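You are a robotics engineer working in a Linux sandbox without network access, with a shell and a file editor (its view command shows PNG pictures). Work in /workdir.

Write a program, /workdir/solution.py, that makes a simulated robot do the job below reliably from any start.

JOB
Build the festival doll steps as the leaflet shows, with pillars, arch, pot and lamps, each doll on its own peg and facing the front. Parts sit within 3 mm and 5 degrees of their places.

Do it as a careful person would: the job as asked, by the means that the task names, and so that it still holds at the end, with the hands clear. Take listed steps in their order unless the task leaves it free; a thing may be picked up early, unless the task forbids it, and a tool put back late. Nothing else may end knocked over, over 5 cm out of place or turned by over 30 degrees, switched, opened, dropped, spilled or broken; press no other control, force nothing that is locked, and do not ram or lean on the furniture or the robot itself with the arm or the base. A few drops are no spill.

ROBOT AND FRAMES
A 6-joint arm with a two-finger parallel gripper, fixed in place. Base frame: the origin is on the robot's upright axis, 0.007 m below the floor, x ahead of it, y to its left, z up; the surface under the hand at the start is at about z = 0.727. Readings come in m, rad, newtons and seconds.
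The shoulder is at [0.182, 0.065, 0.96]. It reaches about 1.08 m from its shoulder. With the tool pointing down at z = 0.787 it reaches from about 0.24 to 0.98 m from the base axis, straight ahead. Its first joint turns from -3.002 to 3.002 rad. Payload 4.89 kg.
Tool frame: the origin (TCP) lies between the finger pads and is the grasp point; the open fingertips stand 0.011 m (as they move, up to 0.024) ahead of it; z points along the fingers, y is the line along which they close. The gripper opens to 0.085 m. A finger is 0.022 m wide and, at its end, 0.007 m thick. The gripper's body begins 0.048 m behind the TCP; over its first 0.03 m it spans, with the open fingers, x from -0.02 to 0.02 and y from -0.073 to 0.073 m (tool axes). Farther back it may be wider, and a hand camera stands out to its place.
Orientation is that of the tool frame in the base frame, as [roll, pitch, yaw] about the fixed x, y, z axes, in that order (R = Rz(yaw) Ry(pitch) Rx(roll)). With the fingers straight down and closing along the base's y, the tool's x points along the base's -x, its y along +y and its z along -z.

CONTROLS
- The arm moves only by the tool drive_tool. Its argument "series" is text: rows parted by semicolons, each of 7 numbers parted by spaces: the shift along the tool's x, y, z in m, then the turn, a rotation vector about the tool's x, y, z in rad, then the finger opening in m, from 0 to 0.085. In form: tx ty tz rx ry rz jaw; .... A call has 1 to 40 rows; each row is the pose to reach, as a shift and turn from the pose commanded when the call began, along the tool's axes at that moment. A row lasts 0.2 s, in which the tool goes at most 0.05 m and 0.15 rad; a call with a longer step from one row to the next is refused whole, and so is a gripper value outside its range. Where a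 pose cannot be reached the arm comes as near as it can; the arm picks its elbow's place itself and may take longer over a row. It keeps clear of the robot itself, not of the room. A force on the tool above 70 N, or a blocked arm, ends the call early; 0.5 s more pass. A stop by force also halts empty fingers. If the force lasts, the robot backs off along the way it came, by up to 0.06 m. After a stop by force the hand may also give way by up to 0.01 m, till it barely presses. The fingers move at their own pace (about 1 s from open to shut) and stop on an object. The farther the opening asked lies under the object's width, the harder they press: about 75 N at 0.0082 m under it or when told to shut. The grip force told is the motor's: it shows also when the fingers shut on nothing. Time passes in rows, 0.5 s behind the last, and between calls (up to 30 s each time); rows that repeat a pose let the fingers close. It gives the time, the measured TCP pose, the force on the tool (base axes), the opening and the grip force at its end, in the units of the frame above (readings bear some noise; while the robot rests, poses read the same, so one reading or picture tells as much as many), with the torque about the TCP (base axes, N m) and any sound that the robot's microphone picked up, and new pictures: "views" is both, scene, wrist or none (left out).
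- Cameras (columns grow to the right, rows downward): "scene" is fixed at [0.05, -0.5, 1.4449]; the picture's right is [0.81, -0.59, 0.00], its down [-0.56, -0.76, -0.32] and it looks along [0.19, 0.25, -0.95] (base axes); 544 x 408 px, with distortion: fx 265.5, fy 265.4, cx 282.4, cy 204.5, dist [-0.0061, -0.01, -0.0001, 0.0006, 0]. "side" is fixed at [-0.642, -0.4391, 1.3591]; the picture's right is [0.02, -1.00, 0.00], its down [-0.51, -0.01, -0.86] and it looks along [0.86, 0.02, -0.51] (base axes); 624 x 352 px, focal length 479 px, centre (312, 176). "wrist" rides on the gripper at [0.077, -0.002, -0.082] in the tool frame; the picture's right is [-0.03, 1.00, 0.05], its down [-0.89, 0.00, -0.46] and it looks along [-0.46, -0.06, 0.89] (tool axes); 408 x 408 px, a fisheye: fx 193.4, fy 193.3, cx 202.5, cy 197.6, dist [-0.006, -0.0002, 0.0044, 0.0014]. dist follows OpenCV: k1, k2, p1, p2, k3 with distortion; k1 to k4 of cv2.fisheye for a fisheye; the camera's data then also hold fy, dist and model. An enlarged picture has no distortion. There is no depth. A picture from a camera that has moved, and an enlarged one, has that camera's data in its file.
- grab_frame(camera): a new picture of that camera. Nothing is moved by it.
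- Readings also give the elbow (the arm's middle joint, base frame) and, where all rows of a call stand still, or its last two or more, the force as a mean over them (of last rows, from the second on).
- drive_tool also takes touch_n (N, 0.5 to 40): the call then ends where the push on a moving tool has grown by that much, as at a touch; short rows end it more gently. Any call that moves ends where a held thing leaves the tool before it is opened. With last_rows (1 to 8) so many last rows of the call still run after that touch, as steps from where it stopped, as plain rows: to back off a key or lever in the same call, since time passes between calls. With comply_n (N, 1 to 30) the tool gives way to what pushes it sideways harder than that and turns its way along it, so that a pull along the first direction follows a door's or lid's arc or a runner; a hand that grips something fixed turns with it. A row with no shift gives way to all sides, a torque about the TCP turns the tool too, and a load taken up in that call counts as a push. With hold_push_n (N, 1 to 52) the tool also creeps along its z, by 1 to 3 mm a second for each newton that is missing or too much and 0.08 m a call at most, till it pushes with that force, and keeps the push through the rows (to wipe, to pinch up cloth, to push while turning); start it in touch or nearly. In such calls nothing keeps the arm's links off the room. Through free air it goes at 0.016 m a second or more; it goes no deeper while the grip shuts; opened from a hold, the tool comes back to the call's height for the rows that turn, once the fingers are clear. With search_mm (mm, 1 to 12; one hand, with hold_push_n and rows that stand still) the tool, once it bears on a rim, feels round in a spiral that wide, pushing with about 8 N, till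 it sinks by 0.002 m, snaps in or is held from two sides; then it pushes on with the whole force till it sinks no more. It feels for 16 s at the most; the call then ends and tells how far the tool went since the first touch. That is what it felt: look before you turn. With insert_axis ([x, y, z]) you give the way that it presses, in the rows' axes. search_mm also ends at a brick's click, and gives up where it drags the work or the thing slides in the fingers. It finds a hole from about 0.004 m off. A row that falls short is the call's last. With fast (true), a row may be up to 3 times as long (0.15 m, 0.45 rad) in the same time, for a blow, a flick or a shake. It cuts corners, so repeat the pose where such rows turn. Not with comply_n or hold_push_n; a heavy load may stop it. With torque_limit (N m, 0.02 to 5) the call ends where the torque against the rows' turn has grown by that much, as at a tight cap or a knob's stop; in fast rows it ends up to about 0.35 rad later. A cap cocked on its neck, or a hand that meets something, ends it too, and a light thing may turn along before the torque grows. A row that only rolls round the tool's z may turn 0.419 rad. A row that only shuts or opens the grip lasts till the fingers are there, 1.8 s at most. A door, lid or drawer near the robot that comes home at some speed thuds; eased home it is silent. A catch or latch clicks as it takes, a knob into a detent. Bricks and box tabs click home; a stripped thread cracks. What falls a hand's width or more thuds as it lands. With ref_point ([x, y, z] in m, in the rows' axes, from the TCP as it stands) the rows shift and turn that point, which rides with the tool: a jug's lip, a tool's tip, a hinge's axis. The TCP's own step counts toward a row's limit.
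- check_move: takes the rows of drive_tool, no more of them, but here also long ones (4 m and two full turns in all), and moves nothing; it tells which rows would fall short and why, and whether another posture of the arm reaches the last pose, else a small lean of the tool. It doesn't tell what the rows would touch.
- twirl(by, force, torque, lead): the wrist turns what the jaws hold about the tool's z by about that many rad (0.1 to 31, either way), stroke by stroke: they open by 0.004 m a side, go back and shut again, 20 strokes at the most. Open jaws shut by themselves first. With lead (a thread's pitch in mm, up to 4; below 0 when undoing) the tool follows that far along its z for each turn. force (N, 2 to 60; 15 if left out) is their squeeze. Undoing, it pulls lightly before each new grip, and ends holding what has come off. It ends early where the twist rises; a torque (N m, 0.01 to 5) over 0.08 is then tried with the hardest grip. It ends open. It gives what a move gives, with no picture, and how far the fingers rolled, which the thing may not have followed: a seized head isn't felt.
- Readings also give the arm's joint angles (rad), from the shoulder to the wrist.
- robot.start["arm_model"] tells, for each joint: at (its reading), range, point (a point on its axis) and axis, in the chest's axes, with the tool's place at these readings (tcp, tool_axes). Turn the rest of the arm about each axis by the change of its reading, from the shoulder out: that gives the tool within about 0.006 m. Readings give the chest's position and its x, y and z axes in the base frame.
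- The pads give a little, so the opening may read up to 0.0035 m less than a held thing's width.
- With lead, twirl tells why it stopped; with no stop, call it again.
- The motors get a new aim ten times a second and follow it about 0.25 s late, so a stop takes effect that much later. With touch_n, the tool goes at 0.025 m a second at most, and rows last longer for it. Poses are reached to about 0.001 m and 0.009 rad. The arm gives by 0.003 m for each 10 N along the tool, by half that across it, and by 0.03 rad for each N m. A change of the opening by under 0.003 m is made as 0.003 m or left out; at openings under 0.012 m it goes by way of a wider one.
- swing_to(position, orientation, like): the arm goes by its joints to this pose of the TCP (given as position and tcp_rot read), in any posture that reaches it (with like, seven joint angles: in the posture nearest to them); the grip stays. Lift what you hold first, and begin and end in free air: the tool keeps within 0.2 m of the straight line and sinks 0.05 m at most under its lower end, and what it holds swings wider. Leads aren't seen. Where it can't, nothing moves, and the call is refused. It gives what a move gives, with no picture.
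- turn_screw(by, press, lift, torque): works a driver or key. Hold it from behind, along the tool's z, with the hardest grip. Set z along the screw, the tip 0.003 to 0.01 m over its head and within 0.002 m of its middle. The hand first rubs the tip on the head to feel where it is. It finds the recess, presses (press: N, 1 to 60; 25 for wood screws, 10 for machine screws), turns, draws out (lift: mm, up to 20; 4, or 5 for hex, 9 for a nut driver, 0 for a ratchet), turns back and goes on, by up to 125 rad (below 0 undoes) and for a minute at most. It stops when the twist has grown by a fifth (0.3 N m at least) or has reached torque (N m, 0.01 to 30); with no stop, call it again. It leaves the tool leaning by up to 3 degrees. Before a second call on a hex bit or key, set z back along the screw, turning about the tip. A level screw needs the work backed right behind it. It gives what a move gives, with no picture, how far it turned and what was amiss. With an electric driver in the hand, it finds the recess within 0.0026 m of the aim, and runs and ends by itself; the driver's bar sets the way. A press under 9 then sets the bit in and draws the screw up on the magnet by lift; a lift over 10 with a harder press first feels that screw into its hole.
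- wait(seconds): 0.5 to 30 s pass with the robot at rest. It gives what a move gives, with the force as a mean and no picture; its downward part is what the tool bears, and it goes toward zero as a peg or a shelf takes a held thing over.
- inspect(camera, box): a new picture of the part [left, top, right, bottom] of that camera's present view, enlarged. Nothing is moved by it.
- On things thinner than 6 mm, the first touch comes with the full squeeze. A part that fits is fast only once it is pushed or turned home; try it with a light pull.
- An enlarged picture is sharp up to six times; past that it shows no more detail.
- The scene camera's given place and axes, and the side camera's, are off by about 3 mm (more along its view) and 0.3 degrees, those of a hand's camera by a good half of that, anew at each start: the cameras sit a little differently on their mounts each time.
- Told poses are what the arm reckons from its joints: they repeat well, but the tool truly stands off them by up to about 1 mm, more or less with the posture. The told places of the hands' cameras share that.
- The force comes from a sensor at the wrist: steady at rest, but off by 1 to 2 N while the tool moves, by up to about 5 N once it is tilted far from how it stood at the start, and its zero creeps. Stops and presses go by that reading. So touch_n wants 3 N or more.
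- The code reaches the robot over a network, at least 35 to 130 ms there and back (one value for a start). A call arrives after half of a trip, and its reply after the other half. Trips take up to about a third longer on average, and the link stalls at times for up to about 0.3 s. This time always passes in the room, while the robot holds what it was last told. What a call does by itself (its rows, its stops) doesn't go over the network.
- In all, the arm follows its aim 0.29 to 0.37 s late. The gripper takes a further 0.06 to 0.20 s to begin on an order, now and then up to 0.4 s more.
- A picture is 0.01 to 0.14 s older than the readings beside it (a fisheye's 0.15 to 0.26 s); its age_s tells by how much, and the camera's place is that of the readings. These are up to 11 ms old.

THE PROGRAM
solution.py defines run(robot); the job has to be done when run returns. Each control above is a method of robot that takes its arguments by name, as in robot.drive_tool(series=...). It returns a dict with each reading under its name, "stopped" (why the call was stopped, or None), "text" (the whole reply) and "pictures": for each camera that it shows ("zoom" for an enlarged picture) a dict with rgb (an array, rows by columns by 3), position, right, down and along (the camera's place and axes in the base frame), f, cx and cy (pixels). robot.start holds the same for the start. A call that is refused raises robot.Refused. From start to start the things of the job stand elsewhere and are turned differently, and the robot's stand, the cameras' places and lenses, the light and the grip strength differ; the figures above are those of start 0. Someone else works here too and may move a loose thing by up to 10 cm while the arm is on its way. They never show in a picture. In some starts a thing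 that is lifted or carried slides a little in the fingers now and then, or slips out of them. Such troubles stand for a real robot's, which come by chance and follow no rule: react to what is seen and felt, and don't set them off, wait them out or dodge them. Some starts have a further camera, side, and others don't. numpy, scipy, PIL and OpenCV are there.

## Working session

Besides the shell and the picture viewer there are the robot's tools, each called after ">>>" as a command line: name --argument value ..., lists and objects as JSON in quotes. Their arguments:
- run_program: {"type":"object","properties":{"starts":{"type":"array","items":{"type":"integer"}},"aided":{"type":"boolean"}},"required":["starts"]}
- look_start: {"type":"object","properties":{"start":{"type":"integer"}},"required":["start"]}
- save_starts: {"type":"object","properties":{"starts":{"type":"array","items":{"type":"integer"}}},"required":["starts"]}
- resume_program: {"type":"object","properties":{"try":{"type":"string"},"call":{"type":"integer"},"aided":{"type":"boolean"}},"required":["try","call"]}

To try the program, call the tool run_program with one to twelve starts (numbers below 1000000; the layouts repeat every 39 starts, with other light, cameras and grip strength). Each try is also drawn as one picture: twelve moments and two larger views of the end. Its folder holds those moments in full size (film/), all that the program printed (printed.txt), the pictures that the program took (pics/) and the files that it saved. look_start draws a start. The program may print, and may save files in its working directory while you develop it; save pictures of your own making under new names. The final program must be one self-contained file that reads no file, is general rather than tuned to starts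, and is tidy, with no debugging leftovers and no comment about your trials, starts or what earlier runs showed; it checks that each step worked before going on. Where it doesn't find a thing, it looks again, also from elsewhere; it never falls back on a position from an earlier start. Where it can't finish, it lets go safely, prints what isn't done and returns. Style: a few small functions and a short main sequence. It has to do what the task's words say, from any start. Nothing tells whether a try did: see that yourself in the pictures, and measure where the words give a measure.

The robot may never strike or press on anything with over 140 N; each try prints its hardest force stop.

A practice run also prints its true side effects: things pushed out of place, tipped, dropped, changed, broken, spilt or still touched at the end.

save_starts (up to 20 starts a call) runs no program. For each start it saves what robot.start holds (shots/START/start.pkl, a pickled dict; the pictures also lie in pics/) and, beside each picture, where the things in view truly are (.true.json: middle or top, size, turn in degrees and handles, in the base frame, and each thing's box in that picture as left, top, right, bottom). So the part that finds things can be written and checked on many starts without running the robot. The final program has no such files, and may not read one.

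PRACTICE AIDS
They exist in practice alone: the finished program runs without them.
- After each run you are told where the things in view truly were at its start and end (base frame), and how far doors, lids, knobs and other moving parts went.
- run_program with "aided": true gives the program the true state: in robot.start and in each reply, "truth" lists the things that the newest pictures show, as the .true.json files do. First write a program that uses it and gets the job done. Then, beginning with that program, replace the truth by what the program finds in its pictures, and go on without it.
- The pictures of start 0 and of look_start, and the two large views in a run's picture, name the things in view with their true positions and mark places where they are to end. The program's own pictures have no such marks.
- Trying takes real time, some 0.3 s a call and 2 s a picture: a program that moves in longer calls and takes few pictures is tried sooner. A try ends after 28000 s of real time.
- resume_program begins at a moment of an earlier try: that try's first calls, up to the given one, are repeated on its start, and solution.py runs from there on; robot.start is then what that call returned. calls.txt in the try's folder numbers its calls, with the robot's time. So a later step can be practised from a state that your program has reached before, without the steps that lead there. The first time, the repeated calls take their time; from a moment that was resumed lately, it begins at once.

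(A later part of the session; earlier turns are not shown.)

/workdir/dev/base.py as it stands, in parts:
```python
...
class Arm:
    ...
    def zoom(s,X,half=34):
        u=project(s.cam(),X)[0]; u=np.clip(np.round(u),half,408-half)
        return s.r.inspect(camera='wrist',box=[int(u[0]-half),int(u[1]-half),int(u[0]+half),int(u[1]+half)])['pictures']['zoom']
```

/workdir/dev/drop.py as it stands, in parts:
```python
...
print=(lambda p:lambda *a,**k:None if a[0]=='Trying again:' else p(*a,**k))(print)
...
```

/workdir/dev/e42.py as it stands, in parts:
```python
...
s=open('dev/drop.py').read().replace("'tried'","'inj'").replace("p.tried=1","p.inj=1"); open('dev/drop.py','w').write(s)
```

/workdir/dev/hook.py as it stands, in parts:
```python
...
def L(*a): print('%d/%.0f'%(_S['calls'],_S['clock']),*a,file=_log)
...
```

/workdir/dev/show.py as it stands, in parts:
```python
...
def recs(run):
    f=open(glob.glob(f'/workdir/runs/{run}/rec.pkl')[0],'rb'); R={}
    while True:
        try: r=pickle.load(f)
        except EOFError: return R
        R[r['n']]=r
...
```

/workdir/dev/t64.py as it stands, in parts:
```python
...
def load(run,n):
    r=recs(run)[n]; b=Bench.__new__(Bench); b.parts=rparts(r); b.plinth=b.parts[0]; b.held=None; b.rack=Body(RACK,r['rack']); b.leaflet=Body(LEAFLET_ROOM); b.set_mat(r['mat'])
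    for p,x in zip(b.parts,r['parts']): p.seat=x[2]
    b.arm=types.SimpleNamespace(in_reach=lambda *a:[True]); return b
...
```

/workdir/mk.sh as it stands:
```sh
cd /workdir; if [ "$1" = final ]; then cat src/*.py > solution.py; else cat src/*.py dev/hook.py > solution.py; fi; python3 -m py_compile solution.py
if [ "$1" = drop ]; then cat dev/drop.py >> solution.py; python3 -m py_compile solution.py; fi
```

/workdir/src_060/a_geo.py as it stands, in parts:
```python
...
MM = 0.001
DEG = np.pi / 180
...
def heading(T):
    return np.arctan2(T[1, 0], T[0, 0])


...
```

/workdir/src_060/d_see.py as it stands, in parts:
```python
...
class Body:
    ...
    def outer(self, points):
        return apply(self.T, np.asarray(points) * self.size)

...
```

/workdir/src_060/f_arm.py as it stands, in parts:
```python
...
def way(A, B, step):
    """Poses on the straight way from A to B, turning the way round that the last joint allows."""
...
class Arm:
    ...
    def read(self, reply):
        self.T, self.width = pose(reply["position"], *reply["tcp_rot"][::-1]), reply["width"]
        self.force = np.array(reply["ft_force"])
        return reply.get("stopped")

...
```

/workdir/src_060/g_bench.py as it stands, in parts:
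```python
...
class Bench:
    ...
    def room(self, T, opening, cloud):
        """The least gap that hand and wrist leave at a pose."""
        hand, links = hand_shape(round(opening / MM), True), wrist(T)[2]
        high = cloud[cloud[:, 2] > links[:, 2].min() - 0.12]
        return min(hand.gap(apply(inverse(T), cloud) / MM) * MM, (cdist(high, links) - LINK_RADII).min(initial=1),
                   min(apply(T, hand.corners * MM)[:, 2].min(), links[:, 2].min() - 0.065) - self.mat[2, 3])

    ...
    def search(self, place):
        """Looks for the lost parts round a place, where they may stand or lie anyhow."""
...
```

View /workdir/runs/060_start251/film.png

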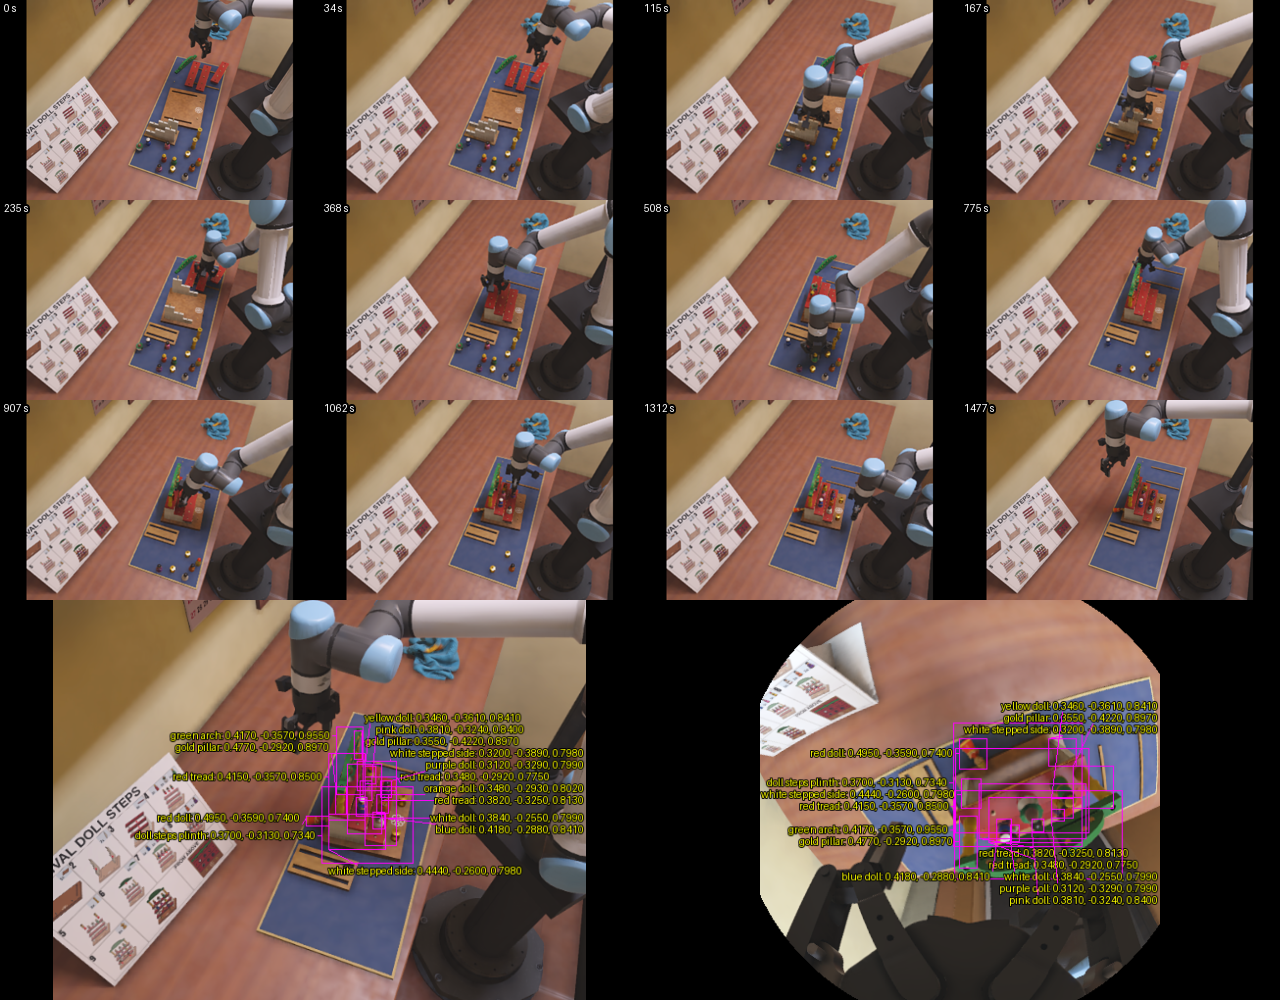

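```bash
cd /workdir && ls runs/060_start251/pics | grep png | wc -l; ls runs/060_start251/pics | grep png | head -3;  ls runs/060_start251/pics | grep png | tail -3; ls runs/060_start251/film
```

```text
217
000_scene.png
000_side.png
000_wrist.png
978_zoom.png
982_zoom.png
985_zoom.png
00_0s.png
01_34s.png
02_115s.png
03_167s.png
04_235s.png
05_368s.png
06_508s.png
07_775s.png
08_907s.png
09_1062s.png
10_1312s.png
11_1477s.png
```

```bash
cd /workdir && cat > dev/mont.py <<'EOF'
import sys,glob,os,cv2,numpy as np
run,a,b=sys.argv[1],int(sys.argv[2]),int(sys.argv[3]); S=int(sys.argv[4]) if len(sys.argv)>4 else 200
F=sorted((int(os.path.basename(f).split('_')[0]),f) for f in glob.glob(f'runs/{run}/pics/*zoom.png'))
F=[(n,f) for n,f in F if a<=n<=b]
C=1400//S; ims=[]
for n,f in F:
    im=cv2.resize(cv2.imread(f),(S,S),interpolation=cv2.INTER_AREA); cv2.putText(im,str(n),(2,14),0,.5,(0,255,255),1); ims.append(im)
while len(ims)%C: ims.append(ims[0]*0)
cv2.imwrite('v/a.png',np.vstack([np.hstack(ims[i:i+C]) for i in range(0,len(ims),C)]))
EOF
grep inspect runs/060_start251/calls.txt | awk '$2>740 && $2<1070 {printf "%s:%d ", $1, $2}'; echo; grep -c inspect runs/060_start251/calls.txt; ls runs/060_start251/pics | grep zoom.png | sed -n '95,160p' | cut -d_ -f1 | tr '\n' ' '
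```

```text
460:744 467:757 470:760 475:763 482:780 488:790 493:798 496:801 499:806 502:810 507:817 510:820 513:823 516:826 523:833 530:851 539:866 542:870 547:874 555:891 562:904 567:912 570:915 573:919 576:925 581:929 589:946 595:956 600:965 603:969 606:974 609:977 614:982 621:998 625:1006 630:1013 633:1016 636:1021 639:1026 644:1030 653:1050 657:1057 662:1065 665:1068 
213
466 469 473 480 483 486 489 497 506 513 516 521 529 535 540 543 546 549 555 558 561 564 571 578 588 591 596 604 611 617 620 623 626 631 639 646 651 654 657 660 665 672 676 682 685 688 691 696 705 709 715 718 721 724 729 739 742 745 748 756 759 762 765 768 771 774 
```

```bash
cd /workdir && cat > dev/mont.py <<'EOF'
import sys,glob,os,cv2,numpy as np
run,a,b=sys.argv[1],int(sys.argv[2]),int(sys.argv[3]); S=int(sys.argv[4]) if len(sys.argv)>4 else 200
F=sorted((int(os.path.basename(f).split('_')[0]),f) for f in glob.glob(f'runs/{run}/pics/*zoom.png'))
T=[float(l.split()[1]) for l in open(f'runs/{run}/calls.txt') if 'inspect' in l]
F=[(t,f) for t,(n,f) in zip(T,F) if a<=t<=b]
C=1400//S; ims=[]
for n,f in F:
    im=cv2.resize(cv2.imread(f),(S,S),interpolation=cv2.INTER_AREA); cv2.putText(im,'%d'%n,(2,14),0,.5,(0,255,255),1); ims.append(im)
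while len(ims)%C: ims.append(ims[0]*0)
cv2.imwrite('v/a.png',np.vstack([np.hstack(ims[i:i+C]) for i in range(0,len(ims),C)]))
EOF
./py dev/mont.py 060_start251 755 1070 200
```

```text
(no output)
```

View /workdir/v/a.png

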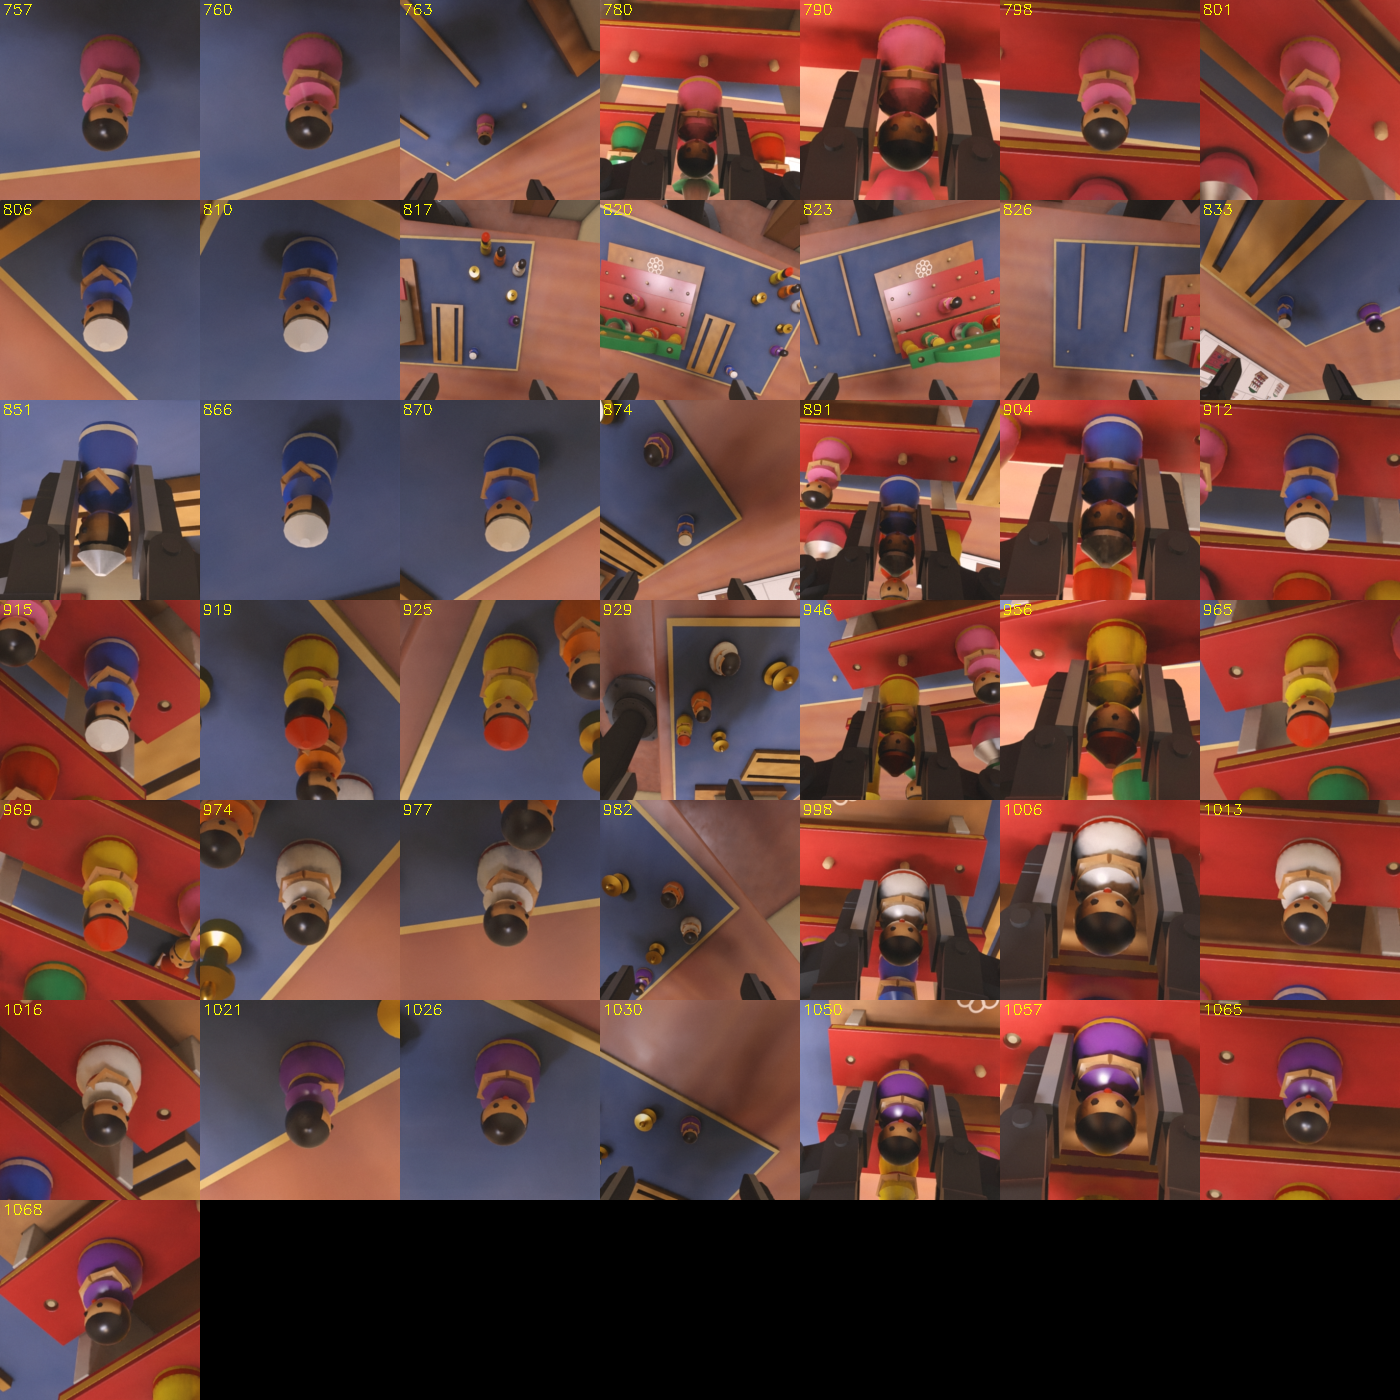

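```bash
cd /workdir && sed -n 570,603p runs/060_start251/calls.txt | tr '\n' ';'; cat >> dev/hook.py <<'EOF'
_dr=Arm.drive; _trk=open('track.pkl','wb')
def _ndr(s,poses,**o):
    T=s.T; c=_S['calls']; w=s.width
    try: return _dr(s,poses,**o)
    finally: _pk.dump(dict(call=c+1,clock=_S['clock'],T=T,poses=poses,end=s.T,w=w,jaw=s.jaw,F=s.force,view=_S['views']),_trk); _trk.flush()
Arm.drive=_ndr
EOF
sh mk.sh; ./py dev/mont.py 060_start251 912 970 460
```

```text
570 915.8 s inspect;571 916.4 s check_move;572 919.9 s drive_tool;573 919.9 s inspect;574 920.2 s check_move;575 925.4 s drive_tool;576 925.4 s inspect;577 926.3 s check_move;578 926.4 s check_move;579 926.5 s check_move;580 929.3 s drive_tool;581 929.4 s inspect;582 931.6 s drive_tool;583 936.5 s drive_tool;584 937.8 s drive_tool;585 939.7 s drive_tool;586 942.0 s drive_tool;587 942.1 s check_move;588 946.2 s drive_tool;589 946.3 s inspect;590 949.4 s drive_tool;591 950.6 s drive_tool;592 952.0 s drive_tool;593 953.2 s drive_tool;594 956.5 s drive_tool;595 956.6 s inspect;596 959.3 s drive_tool;597 962.5 s drive_tool;598 962.6 s check_move;599 965.9 s drive_tool;600 965.9 s inspect;601 966.2 s check_move;602 969.3 s drive_tool;603 969.3 s inspect;
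```

View /workdir/v/a.png

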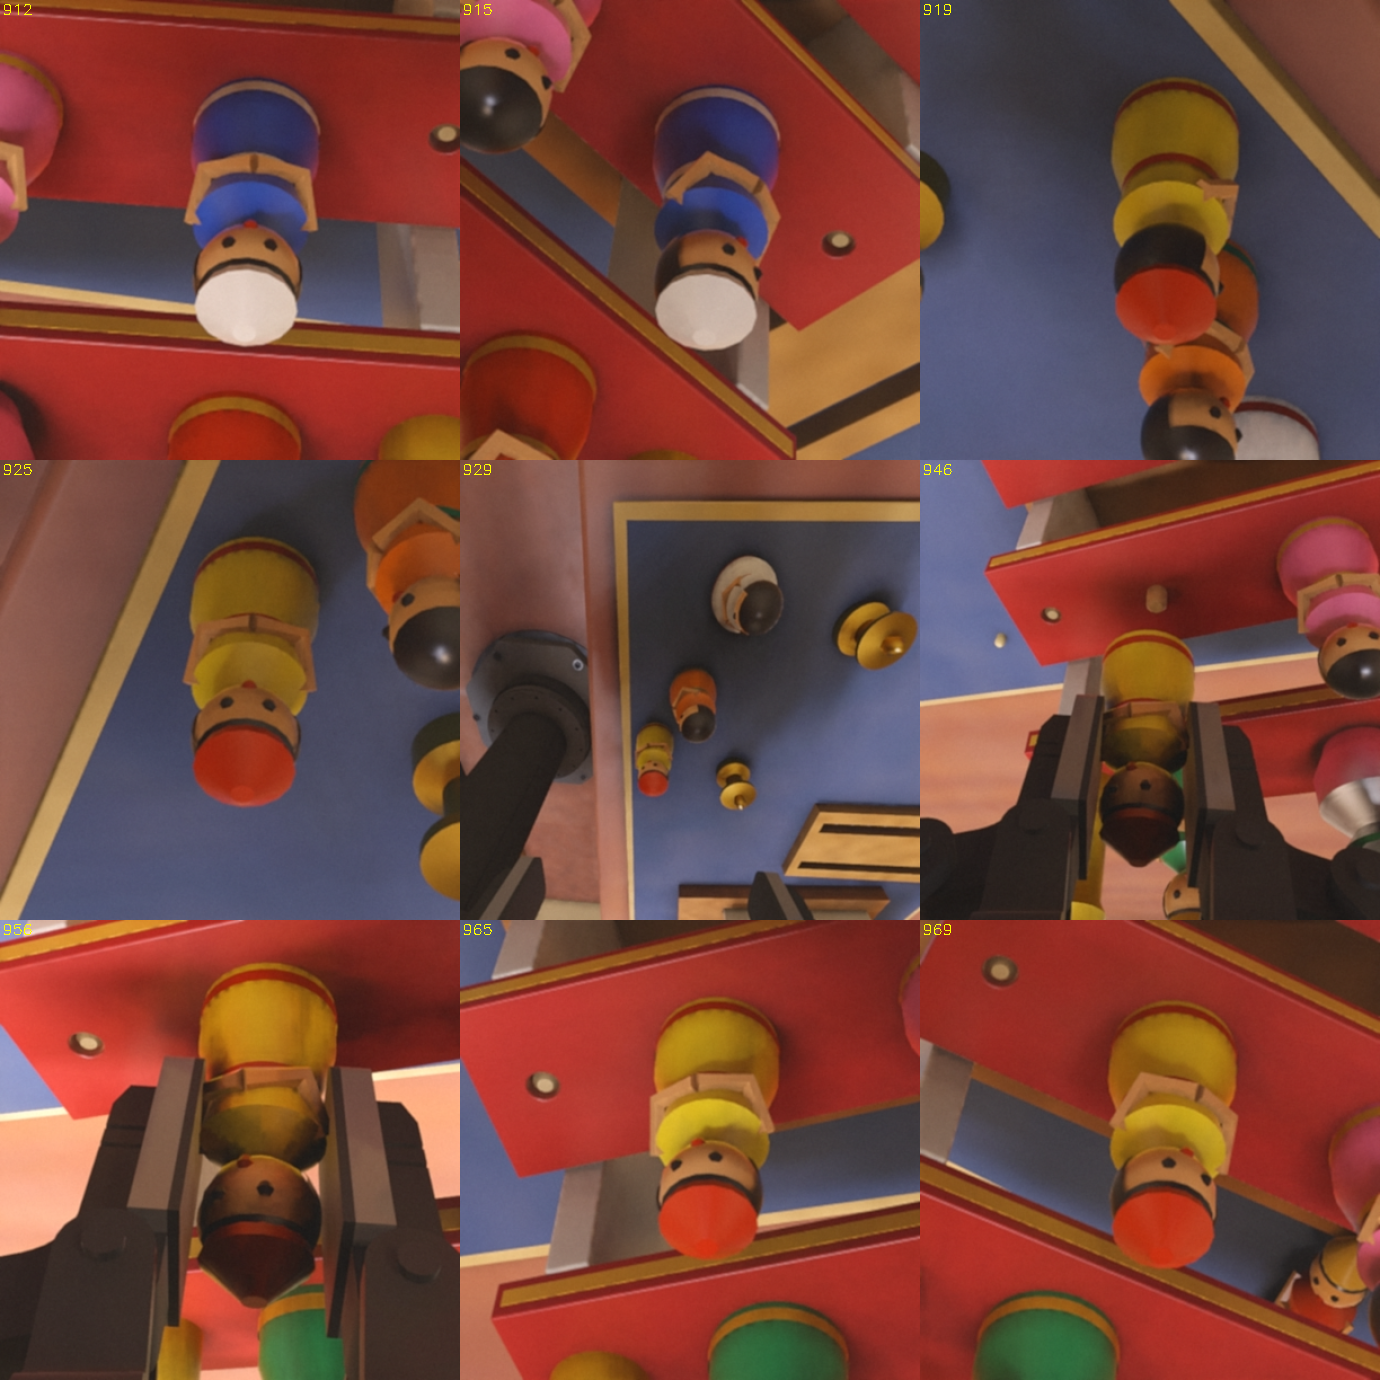

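>>> run_program --starts '[251]' --aided true

```text
start 251: the program ran to its end; ended at 1288 s after 838 calls; force stops 0; side effects: none; picture: runs/061_start251/film.png
truly, at the start (base frame, m): doll steps plinth middle [0.37, -0.313, 0.734], turned -134.0 degrees; white stepped side middle [0.532, -0.254, 0.792], turned 42.0 degrees; white stepped side middle [0.567, -0.222, 0.792], turned 42.0 degrees; red tread middle [0.042, -0.43, 0.737], turned -149.0 degrees; red tread middle [0.156, -0.438, 0.737], turned 41.0 degrees; red tread middle [0.194, -0.495, 0.737], turned 42.0 degrees; gold pillar middle [0.406, -0.136, 0.767], turned 7.0 degrees; gold pillar middle [0.454, -0.104, 0.767], turned 2.0 degrees; green arch middle [0.179, -0.589, 0.743], turned -161.0 degrees; white doll middle [0.566, -0.001, 0.744], turned -99.0 degrees; orange doll middle [0.519, -0.018, 0.747], turned -140.0 degrees; purple doll middle [0.647, -0.087, 0.744], turned 157.0 degrees; blue doll middle [0.632, -0.22, 0.749], turned -22.0 degrees; pink doll middle [0.561, -0.163, 0.748], turned 43.0 degrees; yellow doll middle [0.48, -0.025, 0.749], turned 151.0 degrees; red doll middle [0.607, -0.115, 0.753], turned -67.0 degrees
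truly, at the end (base frame, m): doll steps plinth middle [0.37, -0.313, 0.734], turned -134.0 degrees; white stepped side middle [0.32, -0.39, 0.798], turned -134.0 degrees; white stepped side middle [0.443, -0.26, 0.798], turned -134.0 degrees; red tread middle [0.382, -0.325, 0.813], turned -134.0 degrees; red tread middle [0.349, -0.292, 0.775], turned 46.0 degrees; red tread middle [0.416, -0.357, 0.85], turned 46.0 degrees; gold pillar middle [0.478, -0.293, 0.897], turned -8.0 degrees; gold pillar middle [0.355, -0.422, 0.897], turned -34.0 degrees; green arch middle [0.417, -0.358, 0.955], turned -134.0 degrees; white doll middle [0.384, -0.255, 0.799], turned -133.0 degrees; orange doll middle [0.348, -0.293, 0.802], turned -133.0 degrees; purple doll middle [0.313, -0.329, 0.799], turned -134.0 degrees; blue doll middle [0.417, -0.287, 0.841], turned -133.0 degrees; pink doll middle [0.381, -0.325, 0.84], turned -133.0 degrees; yellow doll middle [0.346, -0.362, 0.841], turned -134.0 degrees; red doll middle [0.452, -0.32, 0.883], turned -131.0 degrees
The doll steps are built.
real 1634 s, cpu 136 s, 193 views
```

```bash
cd /workdir && cat dev/t64.py | head -20; cat dev/show.py | head -20; grep -n "red\b\|red \|PICK\|TROUBLE" runs/061_start251/log.txt | grep -v "fit \|hold" | cut -c1-130 | sed -n '7,40p'
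```

```text
from dev.show import *
import types
def load(run,n):
    r=recs(run)[n]; b=Bench.__new__(Bench); b.parts=rparts(r); b.plinth=b.parts[0]; b.held=None; b.rack=Body(RACK,r['rack']); b.leaflet=Body(LEAFLET_ROOM); b.set_mat(r['mat'])
    for p,x in zip(b.parts,r['parts']): p.seat=x[2]
    b.arm=types.SimpleNamespace(in_reach=lambda *a:[True]); return b
if __name__=='__main__':
    b=load(sys.argv[1],int(sys.argv[2])); p=[p for p in b.parts if p.fallen()][0]; cl=b.cloud(p)
    H=halfway_places(b,p,[])
    print([p.shape.gap(apply(inverse(h),b.cloud(p,*(q for q in b.parts if q.seat)))/p.size) for h in H])
    for g,w,c in odd_grips(p):
        m=[[merit(b,p,P@pose(yaw=yaw)@g,w,cl,True)/MM for yaw in(0,np.pi)] for P in [p.T]+H]
        if np.max(m)>-99: print(round(w/MM),g[:3,2].round(2),g[2,1].round(),round(c/MM),np.max(m,1).round(1))
from dev.lib import *
def recs(run):
    f=open(glob.glob(f'/workdir/runs/{run}/rec.pkl')[0],'rb'); R={}
    while True:
        try: r=pickle.load(f)
        except EOFError: return R
        R[r['n']]=r
def rview(r):
    p=dict(r['p']); p['rgb']=cv2.imdecode(p['png'],1); return View(p,r['lens'],Body(hand_shape(round(r['w']/MM)),r['T']))
def rparts(r):
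    return [Part(n,T,r['size']) for n,T,_ in r['parts']]
def rothers(r,P,*skip):
    return [b for b in [Body(RACK,r['rack'])]+P if b.T is not None and b not in skip]
if __name__=='__main__':
    R=recs(sys.argv[1]); ims=[]
    for a in sys.argv[2:]:
        n=int(a.rstrip('rn')); r=R[n]; v=rview(r); st=R.get(n+1,r) if a.endswith('n') else r
        im=draw(v,[] if a.endswith('r') else rothers(st,rparts(st)),1)
        cv2.putText(im,'%d %s'%(n,r['by']),(3,12),0,.4,(0,255,255)); ims.append(im)
    mont(ims,'/workdir/v/a.png',min(4,len(ims)))
87:259/432   facing red d161.0 yaw -67.0
89:262/436   facing red d-0.0 yaw -67.0
90:264/436 PICK red bring yaw -30 lean 15 [3 -2 42] room 9.3
98:288/478   facing red d0.8 yaw -132.9
100:291/481   facing red d-0.5 yaw -133.4
101:291/481 SEATED red [0.3 -0.7 -0.9] tilt 0.3 turn 0.2
106:299/491 PICK green bring yaw -40 lean 15 [3 -2 42] room 14.5
120:332/543 PICK pillar bring yaw -10 lean -0 [0 0 82] room 12.4
132:364/590 PICK pillar bring yaw -30 lean -0 [0 0 82] room 30.0
144:397/639 PICK arch bring yaw -180 lean -0 [0 -0 39] room 14.7
159:445/710 PICK pink turn_aside yaw 0 lean -0 [0 0 43] room 7.7
168:469/755 PICK pink bring yaw 0 lean 15 [4 0 42] room 12.8
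184:516/819 PICK blue turn_aside yaw -70 lean 25 [2 -6 41] room 7.2
193:540/863 PICK blue bring yaw 0 lean 15 [4 0 42] room 14.9
209:570/910 PICK yellow bring yaw -20 lean 15 [4 -1 42] room 6.8
225:601/959 PICK white bring yaw 0 lean -0 [0 0 28] room 4.8
241:635/1012 PICK purple bring yaw 0 lean -0 [0 0 28] room 5.2
257:667/1062 PICK orange bring yaw 0 lean 15 [4 0 42] room 16.2
271:699/1109 PICK lamp bring yaw -10 lean -0 [0 0 39] room 15.1
283:733/1158 PICK lamp bring yaw -10 lean -0 [0 0 39] room 15.6
306:787/1231   facing red d1.3 yaw -132.1
308:790/1235   facing red d0.3 yaw -131.9
309:790/1235 SEATED red [-0.5 -0.3 -0.5] tilt 0.2 turn 1.7
```

```bash
cd /workdir && cat > dev/t66.py <<'EOF'
from dev.t64 import *
run='061_start251'; R=recs(run); last={}
for n,r in R.items():
    for t in r['truth'] or []:
        if any(k in str(t.get('name')) for k in('red doll','arch')):
            s=str({k:v for k,v in t.items() if k in('middle','turn','turned','turn_deg','yaw')})
            if last.get(t['name'])!=s: print(n,r['call'],r['by'],t['name'],s); last[t['name']]=s
print(t)
f=open(f'runs/{run}/track.pkl','rb'); K=[]
while True:
    try: K.append(pickle.load(f))
    except EOFError: break
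n=max(n for n,r in R.items() if r['call']<565); b=load(run,n)
for k in K:
    if 555<=k['call']<=592:
        P=[k['T']]+k['poses']; out=[]
        for p in b.parts:
            if p.name in('red','arch','pillar'):
                c=p.outer(p.shape.cloud); g=[b.room(T,max(k['w'],k['jaw']),c) for A,B in zip(P,P[1:]) for T in way(A,B,0.01)]
                out.append('%s %.0f'%(p.name,min(g)/MM))
        print(k['call'],k['clock'],len(P),k['end'][:3,3].round(3),'yaw %.0f'%(heading(k['end'])/DEG),out)
EOF
./py dev/t66.py
```

```text
Traceback (most recent call last):
  File "/workdir/dev/t66.py", line 1, in <module>
    from dev.t64 import *
  File "/workdir/dev/t64.py", line 1, in <module>
    from dev.show import *
  File "/workdir/dev/show.py", line 1, in <module>
    from dev.lib import *
  File "/workdir/dev/lib.py", line 1, in <module>
    from dev.util import mont,pickle,json,rect
  File "/workdir/dev/util.py", line 3, in <module>
    from mont import mont
  File "/workdir/dev/mont.py", line 2, in <module>
    run,a,b=sys.argv[1],int(sys.argv[2]),int(sys.argv[3]); S=int(sys.argv[4]) if len(sys.argv)>4 else 200
            ~~~~~~~~^^^
IndexError: list index out of range
```

```bash
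cd /workdir && mv dev/mont.py dev/tm.py && cat > dev/mont.py <<'EOF'
import cv2,numpy as np
from PIL import Image
def mont(ims,path,cols=4,*a,**k):
    h=max(i.shape[0] for i in ims); w=max(i.shape[1] for i in ims); rows=-(-len(ims)//cols); M=np.zeros((rows*h,cols*w,3),np.uint8)
    for n,i in enumerate(ims): M[n//cols*h:n//cols*h+i.shape[0],n%cols*w:n%cols*w+i.shape[1]]=i
    Image.fromarray(M).save(path)
EOF
./py dev/t66.py
```

```text
3 4 watch<scan green arch {'yaw': -161.0}
3 4 watch<scan red doll {'yaw': -67.0}
66 277 measure_hold<measure_hold red doll {'yaw': -133.0}
94 407 measure_hold<measure_hold green arch {'yaw': -134.0}
139 619 measure_hold<measure_hold red doll {'yaw': -131.0}
{'name': 'red doll', 'centre': [0.452, -0.32, 0.883], 'size': [0.024, 0.024, 0.063], 'yaw': -131.0, 'tilt': 0, 'foot_top_z': [0.851, 0.915]}
555 891.8 4 [ 0.414 -0.284  0.856] yaw 136 ['arch 15', 'pillar 25', 'pillar 30', 'red 28']
556 893.9 8 [ 0.414 -0.284  0.916] yaw 136 ['arch 16', 'pillar 27', 'pillar 30', 'red 25']
558 897.1 9 [ 0.366 -0.235  0.942] yaw 136 ['arch 30', 'pillar 30', 'pillar 30', 'red 30']
561 900.5 13 [ 0.344 -0.287  0.941] yaw -179 ['arch 29', 'pillar 30', 'pillar 30', 'red 30']
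564 904.5 15 [ 0.405 -0.024  0.849] yaw -179 ['arch 29', 'pillar 30', 'pillar 30', 'red 30']
567 909.9 23 [0.516 0.037 0.85 ] yaw 60 ['arch 30', 'pillar 30', 'pillar 30', 'red 30']
572 913.8 12 [ 0.482 -0.022  0.847] yaw 41 ['arch 30', 'pillar 30', 'pillar 30', 'red 30']
574 916.0 4 [ 0.482 -0.022  0.847] yaw 41 ['arch 30', 'pillar 30', 'pillar 30', 'red 30']
575 920.9 22 [ 0.482 -0.023  0.764] yaw 40 ['arch 16', 'pillar 16', 'pillar 16', 'red 16']
576 922.2 4 [ 0.482 -0.023  0.764] yaw 41 ['arch 16', 'pillar 16', 'pillar 16', 'red 16']
577 924.1 4 [ 0.482 -0.023  0.764] yaw 41 ['arch 16', 'pillar 16', 'pillar 16', 'red 16']
578 926.4 9 [ 0.481 -0.022  0.803] yaw 41 ['arch 22', 'pillar 22', 'pillar 22', 'red 22']
580 930.6 18 [ 0.343 -0.357  0.892] yaw 117 ['arch 17', 'pillar 30', 'pillar 30', 'red 30']
582 933.5 8 [ 0.343 -0.357  0.867] yaw 116 ['arch 12', 'pillar 30', 'pillar 30', 'red 30']
583 934.8 4 [ 0.345 -0.358  0.867] yaw 116 ['arch 10', 'pillar 30', 'pillar 30', 'red 30']
584 938.4 17 [ 0.345 -0.358  0.856] yaw 116 ['arch 7', 'pillar 30', 'pillar 24', 'red 30']
586 940.6 4 [ 0.345 -0.358  0.856] yaw 116 ['arch 9', 'pillar 30', 'pillar 26', 'red 30']
587 943.4 11 [ 0.345 -0.357  0.96 ] yaw 116 ['arch 9', 'pillar 30', 'pillar 30', 'red 30']
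589 946.6 9 [ 0.315 -0.296  0.942] yaw 117 ['arch 16', 'pillar 30', 'pillar 30', 'red 30']
592 950.1 13 [ 0.278 -0.337  0.941] yaw 162 ['arch 30', 'pillar 30', 'pillar 30', 'red 30']
```

```bash
cd /workdir && cat > dev/t67.py <<'EOF'
from dev.t64 import *
run=sys.argv[1]; R=recs(run); last={}
for n,r in R.items():
    if n<int(sys.argv[2]): continue
    for t in r['truth'] or []:
        if t['centre'][2]>0.845 and not any(k in t['name'] for k in('pink','blue','yellow','white d','purple','orange')):
            key=t['name']+(str(t['centre'][0]>0.41) if 'pillar' in t['name'] else '')
            s=str([t[k] for k in('centre','yaw','tilt','foot_top_z')])
            if last.get(key,(0,0))[0]!=s: print(last.get(key,(0,0))[1],'->',n,r['call'],r['by'][:12],key,s)
            last[key]=s,n
EOF
./py dev/t67.py 061_start251 94
```

```text
0 -> 94 407 measure_hold red tread [[0.415, -0.357, 0.85], 46.0, 0, [0.842, 0.859]]
0 -> 94 407 measure_hold gold pillarTrue [[0.477, -0.294, 0.897], -9.0, 0, [0.851, 0.942]]
0 -> 94 407 measure_hold gold pillarFalse [[0.355, -0.422, 0.897], -34.0, 0, [0.851, 0.942]]
0 -> 94 407 measure_hold green arch [[0.413, -0.357, 0.994], -134.0, 1, [0.972, 1.017]]
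0 -> 94 407 measure_hold red doll [[0.451, -0.319, 0.883], -133.0, 0, [0.851, 0.915]]
94 -> 95 411 measure_hold green arch [[0.416, -0.358, 0.956], -134.0, 0, [0.934, 0.977]]
95 -> 96 416 watch<examin green arch [[0.416, -0.358, 0.955], -134.0, 0, [0.934, 0.977]]
119 -> 120 526 measure_hold red tread [[0.416, -0.357, 0.85], 46.0, 0, [0.842, 0.859]]
119 -> 120 526 measure_hold gold pillarTrue [[0.477, -0.293, 0.897], -9.0, 0, [0.851, 0.942]]
131 -> 132 585 measure_hold red tread [[0.415, -0.357, 0.85], 46.0, 0, [0.842, 0.859]]
131 -> 132 585 measure_hold gold pillarTrue [[0.477, -0.294, 0.897], -9.0, 0, [0.851, 0.942]]
132 -> 133 590 watch<examin red tread [[0.416, -0.357, 0.85], 46.0, 0, [0.842, 0.859]]
132 -> 133 590 watch<examin gold pillarTrue [[0.477, -0.293, 0.897], -9.0, 0, [0.851, 0.942]]
138 -> 139 619 measure_hold gold pillarTrue [[0.478, -0.293, 0.897], -8.0, 0, [0.851, 0.942]]
138 -> 139 619 measure_hold green arch [[0.417, -0.358, 0.955], -134.0, 0, [0.934, 0.977]]
138 -> 139 619 measure_hold red doll [[0.452, -0.32, 0.883], -131.0, 0, [0.851, 0.915]]
139 -> 140 624 watch<examin gold pillarTrue [[0.478, -0.293, 0.897], -9.0, 0, [0.851, 0.942]]
153 -> 154 688 watch<examin gold pillarTrue [[0.478, -0.293, 0.897], -8.0, 0, [0.851, 0.942]]
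```

```bash
cd /workdir && ./py dev/tm.py 060_start251 1069 1165 200; cp v/a.png v/b.png;  ./py dev/tm.py 060_start251 1310 1440 200; sed -n 665,690p runs/060_start251/calls.txt | tr '\n' ';'
```

```text
665 1068.5 s inspect;666 1069.1 s check_move;667 1073.2 s drive_tool;668 1073.2 s inspect;669 1073.5 s check_move;670 1076.6 s drive_tool;671 1076.6 s inspect;672 1077.5 s check_move;673 1077.6 s check_move;674 1077.6 s check_move;675 1080.1 s drive_tool;676 1080.2 s inspect;677 1082.3 s drive_tool;678 1087.3 s drive_tool;679 1089.0 s drive_tool;680 1090.3 s drive_tool;681 1091.6 s drive_tool;682 1093.2 s drive_tool;683 1095.2 s drive_tool;684 1095.3 s check_move;685 1099.0 s drive_tool;686 1099.0 s inspect;687 1099.2 s check_move;688 1102.8 s drive_tool;689 1102.9 s inspect;690 1103.0 s check_move;
```

View /workdir/v/b.png

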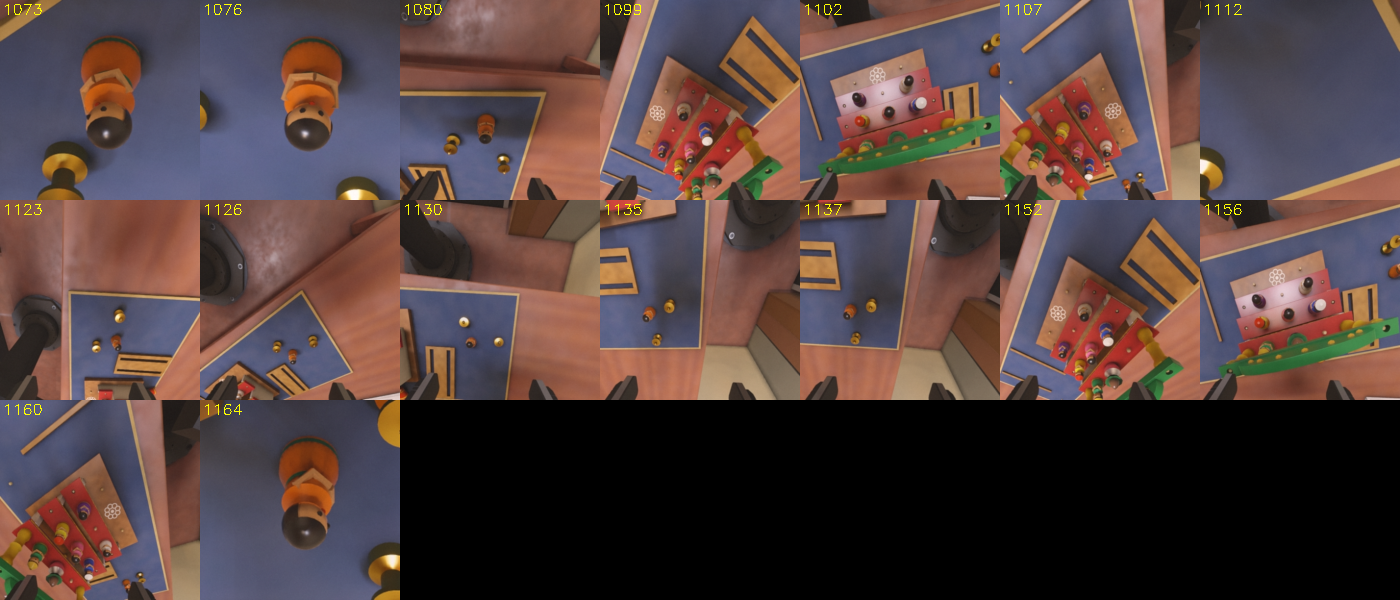

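View /workdir/v/a.png

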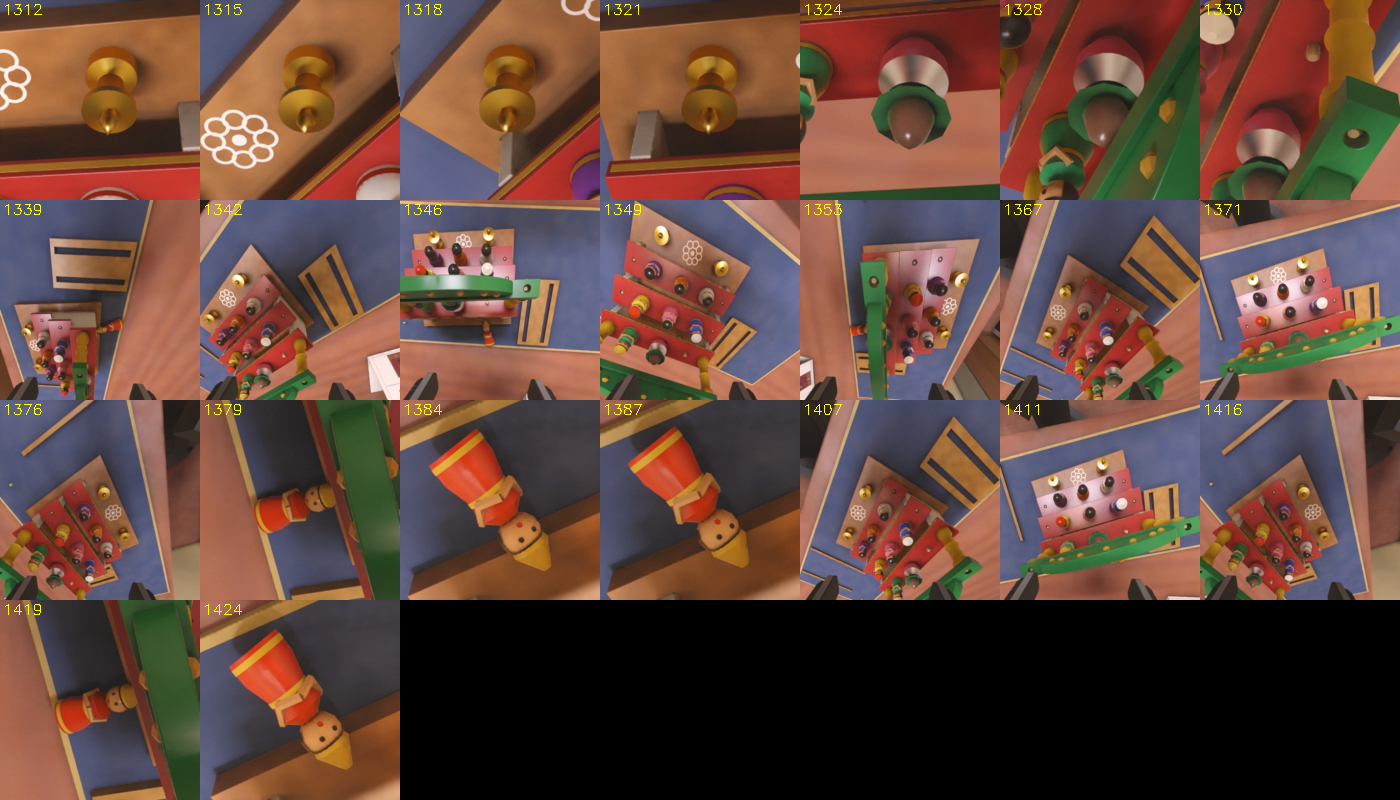

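```bash
cd /workdir && cat > solution.py <<'EOF'
def run(robot):
    print(robot.start.get("position"), robot.start.get("tcp_rot"), robot.start.get("ft_force"), robot.start.get("stopped"))
EOF
```

```text
(no output)
```

>>> resume_program --try "060_start251" --call 593

```text
start 251: the program ran to its end; ended at 953 s after 0 calls; force stops 0; side effects: golu yellow is still touched; picture: runs/062_start251/film.png
truly, at the start (base frame, m): doll steps plinth middle [0.37, -0.313, 0.734], turned -134.0 degrees; white stepped side middle [0.532, -0.254, 0.792], turned 42.0 degrees; white stepped side middle [0.567, -0.222, 0.792], turned 42.0 degrees; red tread middle [0.042, -0.43, 0.737], turned -149.0 degrees; red tread middle [0.156, -0.438, 0.737], turned 41.0 degrees; red tread middle [0.194, -0.495, 0.737], turned 42.0 degrees; gold pillar middle [0.406, -0.136, 0.767], turned 7.0 degrees; gold pillar middle [0.454, -0.104, 0.767], turned 2.0 degrees; green arch middle [0.179, -0.589, 0.743], turned -161.0 degrees; white doll middle [0.566, -0.001, 0.744], turned -99.0 degrees; orange doll middle [0.519, -0.018, 0.747], turned -140.0 degrees; purple doll middle [0.647, -0.087, 0.744], turned 157.0 degrees; blue doll middle [0.632, -0.22, 0.749], turned -22.0 degrees; pink doll middle [0.561, -0.163, 0.748], turned 43.0 degrees; yellow doll middle [0.48, -0.025, 0.749], turned 151.0 degrees; red doll middle [0.607, -0.115, 0.753], turned -67.0 degrees
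truly, at the end (base frame, m): doll steps plinth middle [0.37, -0.313, 0.734], turned -134.0 degrees; white stepped side middle [0.32, -0.389, 0.798], turned -134.0 degrees; white stepped side middle [0.444, -0.26, 0.798], turned -134.0 degrees; red tread middle [0.382, -0.325, 0.813], turned -134.0 degrees; red tread middle [0.348, -0.292, 0.775], turned 46.0 degrees; red tread middle [0.415, -0.357, 0.85], turned 46.0 degrees; gold pillar middle [0.477, -0.292, 0.897], turned -8.0 degrees; gold pillar middle [0.355, -0.422, 0.897], turned -34.0 degrees; green arch middle [0.417, -0.357, 0.955], turned -133.0 degrees; white doll middle [0.566, -0.001, 0.744], turned -99.0 degrees; orange doll middle [0.519, -0.018, 0.747], turned -140.0 degrees; purple doll middle [0.647, -0.087, 0.744], turned 157.0 degrees; blue doll middle [0.418, -0.288, 0.841], turned -133.0 degrees; pink doll middle [0.381, -0.324, 0.84], turned -133.0 degrees; yellow doll middle [0.347, -0.361, 0.852], turned -134.0 degrees; red doll middle [0.451, -0.319, 0.883], turned -133.0 degrees
[0.3454, -0.3581, 0.8673] [3.138, 0.264, 2.033] [0.7, -0.2, 0.4] None
```

>>> resume_program --try "060_start251" --call 595

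```text
start 251: the program ran to its end; ended at 957 s after 0 calls; force stops 0; side effects: golu yellow is still touched; picture: runs/063_start251/film.png
truly, at the start (base frame, m): doll steps plinth middle [0.37, -0.313, 0.734], turned -134.0 degrees; white stepped side middle [0.532, -0.254, 0.792], turned 42.0 degrees; white stepped side middle [0.567, -0.222, 0.792], turned 42.0 degrees; red tread middle [0.042, -0.43, 0.737], turned -149.0 degrees; red tread middle [0.156, -0.438, 0.737], turned 41.0 degrees; red tread middle [0.194, -0.495, 0.737], turned 42.0 degrees; gold pillar middle [0.406, -0.136, 0.767], turned 7.0 degrees; gold pillar middle [0.454, -0.104, 0.767], turned 2.0 degrees; green arch middle [0.179, -0.589, 0.743], turned -161.0 degrees; white doll middle [0.566, -0.001, 0.744], turned -99.0 degrees; orange doll middle [0.519, -0.018, 0.747], turned -140.0 degrees; purple doll middle [0.647, -0.087, 0.744], turned 157.0 degrees; blue doll middle [0.632, -0.22, 0.749], turned -22.0 degrees; pink doll middle [0.561, -0.163, 0.748], turned 43.0 degrees; yellow doll middle [0.48, -0.025, 0.749], turned 151.0 degrees; red doll middle [0.607, -0.115, 0.753], turned -67.0 degrees
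truly, at the end (base frame, m): doll steps plinth middle [0.37, -0.313, 0.734], turned -134.0 degrees; white stepped side middle [0.32, -0.389, 0.798], turned -134.0 degrees; white stepped side middle [0.444, -0.26, 0.798], turned -134.0 degrees; red tread middle [0.382, -0.325, 0.813], turned -134.0 degrees; red tread middle [0.348, -0.292, 0.775], turned 46.0 degrees; red tread middle [0.415, -0.357, 0.85], turned 46.0 degrees; gold pillar middle [0.477, -0.292, 0.897], turned -8.0 degrees; gold pillar middle [0.355, -0.422, 0.897], turned -34.0 degrees; green arch middle [0.417, -0.357, 0.955], turned -134.0 degrees; white doll middle [0.566, -0.001, 0.744], turned -99.0 degrees; orange doll middle [0.519, -0.018, 0.747], turned -140.0 degrees; purple doll middle [0.647, -0.087, 0.744], turned 157.0 degrees; blue doll middle [0.418, -0.288, 0.841], turned -133.0 degrees; pink doll middle [0.381, -0.324, 0.84], turned -133.0 degrees; yellow doll middle [0.346, -0.361, 0.842], turned -134.0 degrees; red doll middle [0.494, -0.359, 0.74], turned 48.0 degrees
[0.3451, -0.358, 0.8568] [3.138, 0.263, 2.034] [1.2, -0.2, 1.1] None
```

```bash
cd /workdir && sh mk.sh && cat > dev/t68.py <<'EOF'
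import glob,re,numpy as np,collections
D=collections.defaultdict(list); F=collections.defaultdict(list)
for f in sorted(glob.glob('runs/0[3-6]*/log.txt')):
    S=collections.defaultdict(list); L=open(f).read()
    if 'INJECT' in L: continue
    for l in L.splitlines():
        m=re.search(r'(NOT )?SEATED (\w+) .*turn (\S+)',l)
        if m and m[2] in 'red green blue pink yellow white orange purple'.split() and (S[m[2]] or not m[1]): S[m[2]].append(float(m[3]))
    for k,v in S.items():
        if len(v)>1:
            D[k].append(v[-1]-v[0]); F[k].append(v[-1])
            if max(abs(np.array(v)-v[0]))>1.8: print(f[5:18],k,v)
for k in D: print(k,len(D[k]),'change sd %.2f max %.1f | final sd %.2f max %.1f'%(np.std(D[k]),np.abs(D[k]).max(),np.std(F[k]),np.abs(F[k]).max()))
EOF
python3 dev/t68.py
```

```text
red 51 change sd 0.41 max 1.5 | final sd 0.66 max 1.7
green 51 change sd 0.27 max 0.6 | final sd 0.64 max 2.4
pink 45 change sd 0.31 max 1.3 | final sd 0.68 max 2.6
blue 45 change sd 0.34 max 0.8 | final sd 0.44 max 1.3
yellow 45 change sd 0.43 max 1.0 | final sd 0.55 max 1.5
white 45 change sd 0.43 max 1.1 | final sd 0.88 max 2.3
purple 45 change sd 0.33 max 0.8 | final sd 0.63 max 1.7
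orange 45 change sd 0.23 max 0.6 | final sd 0.57 max 1.6
```

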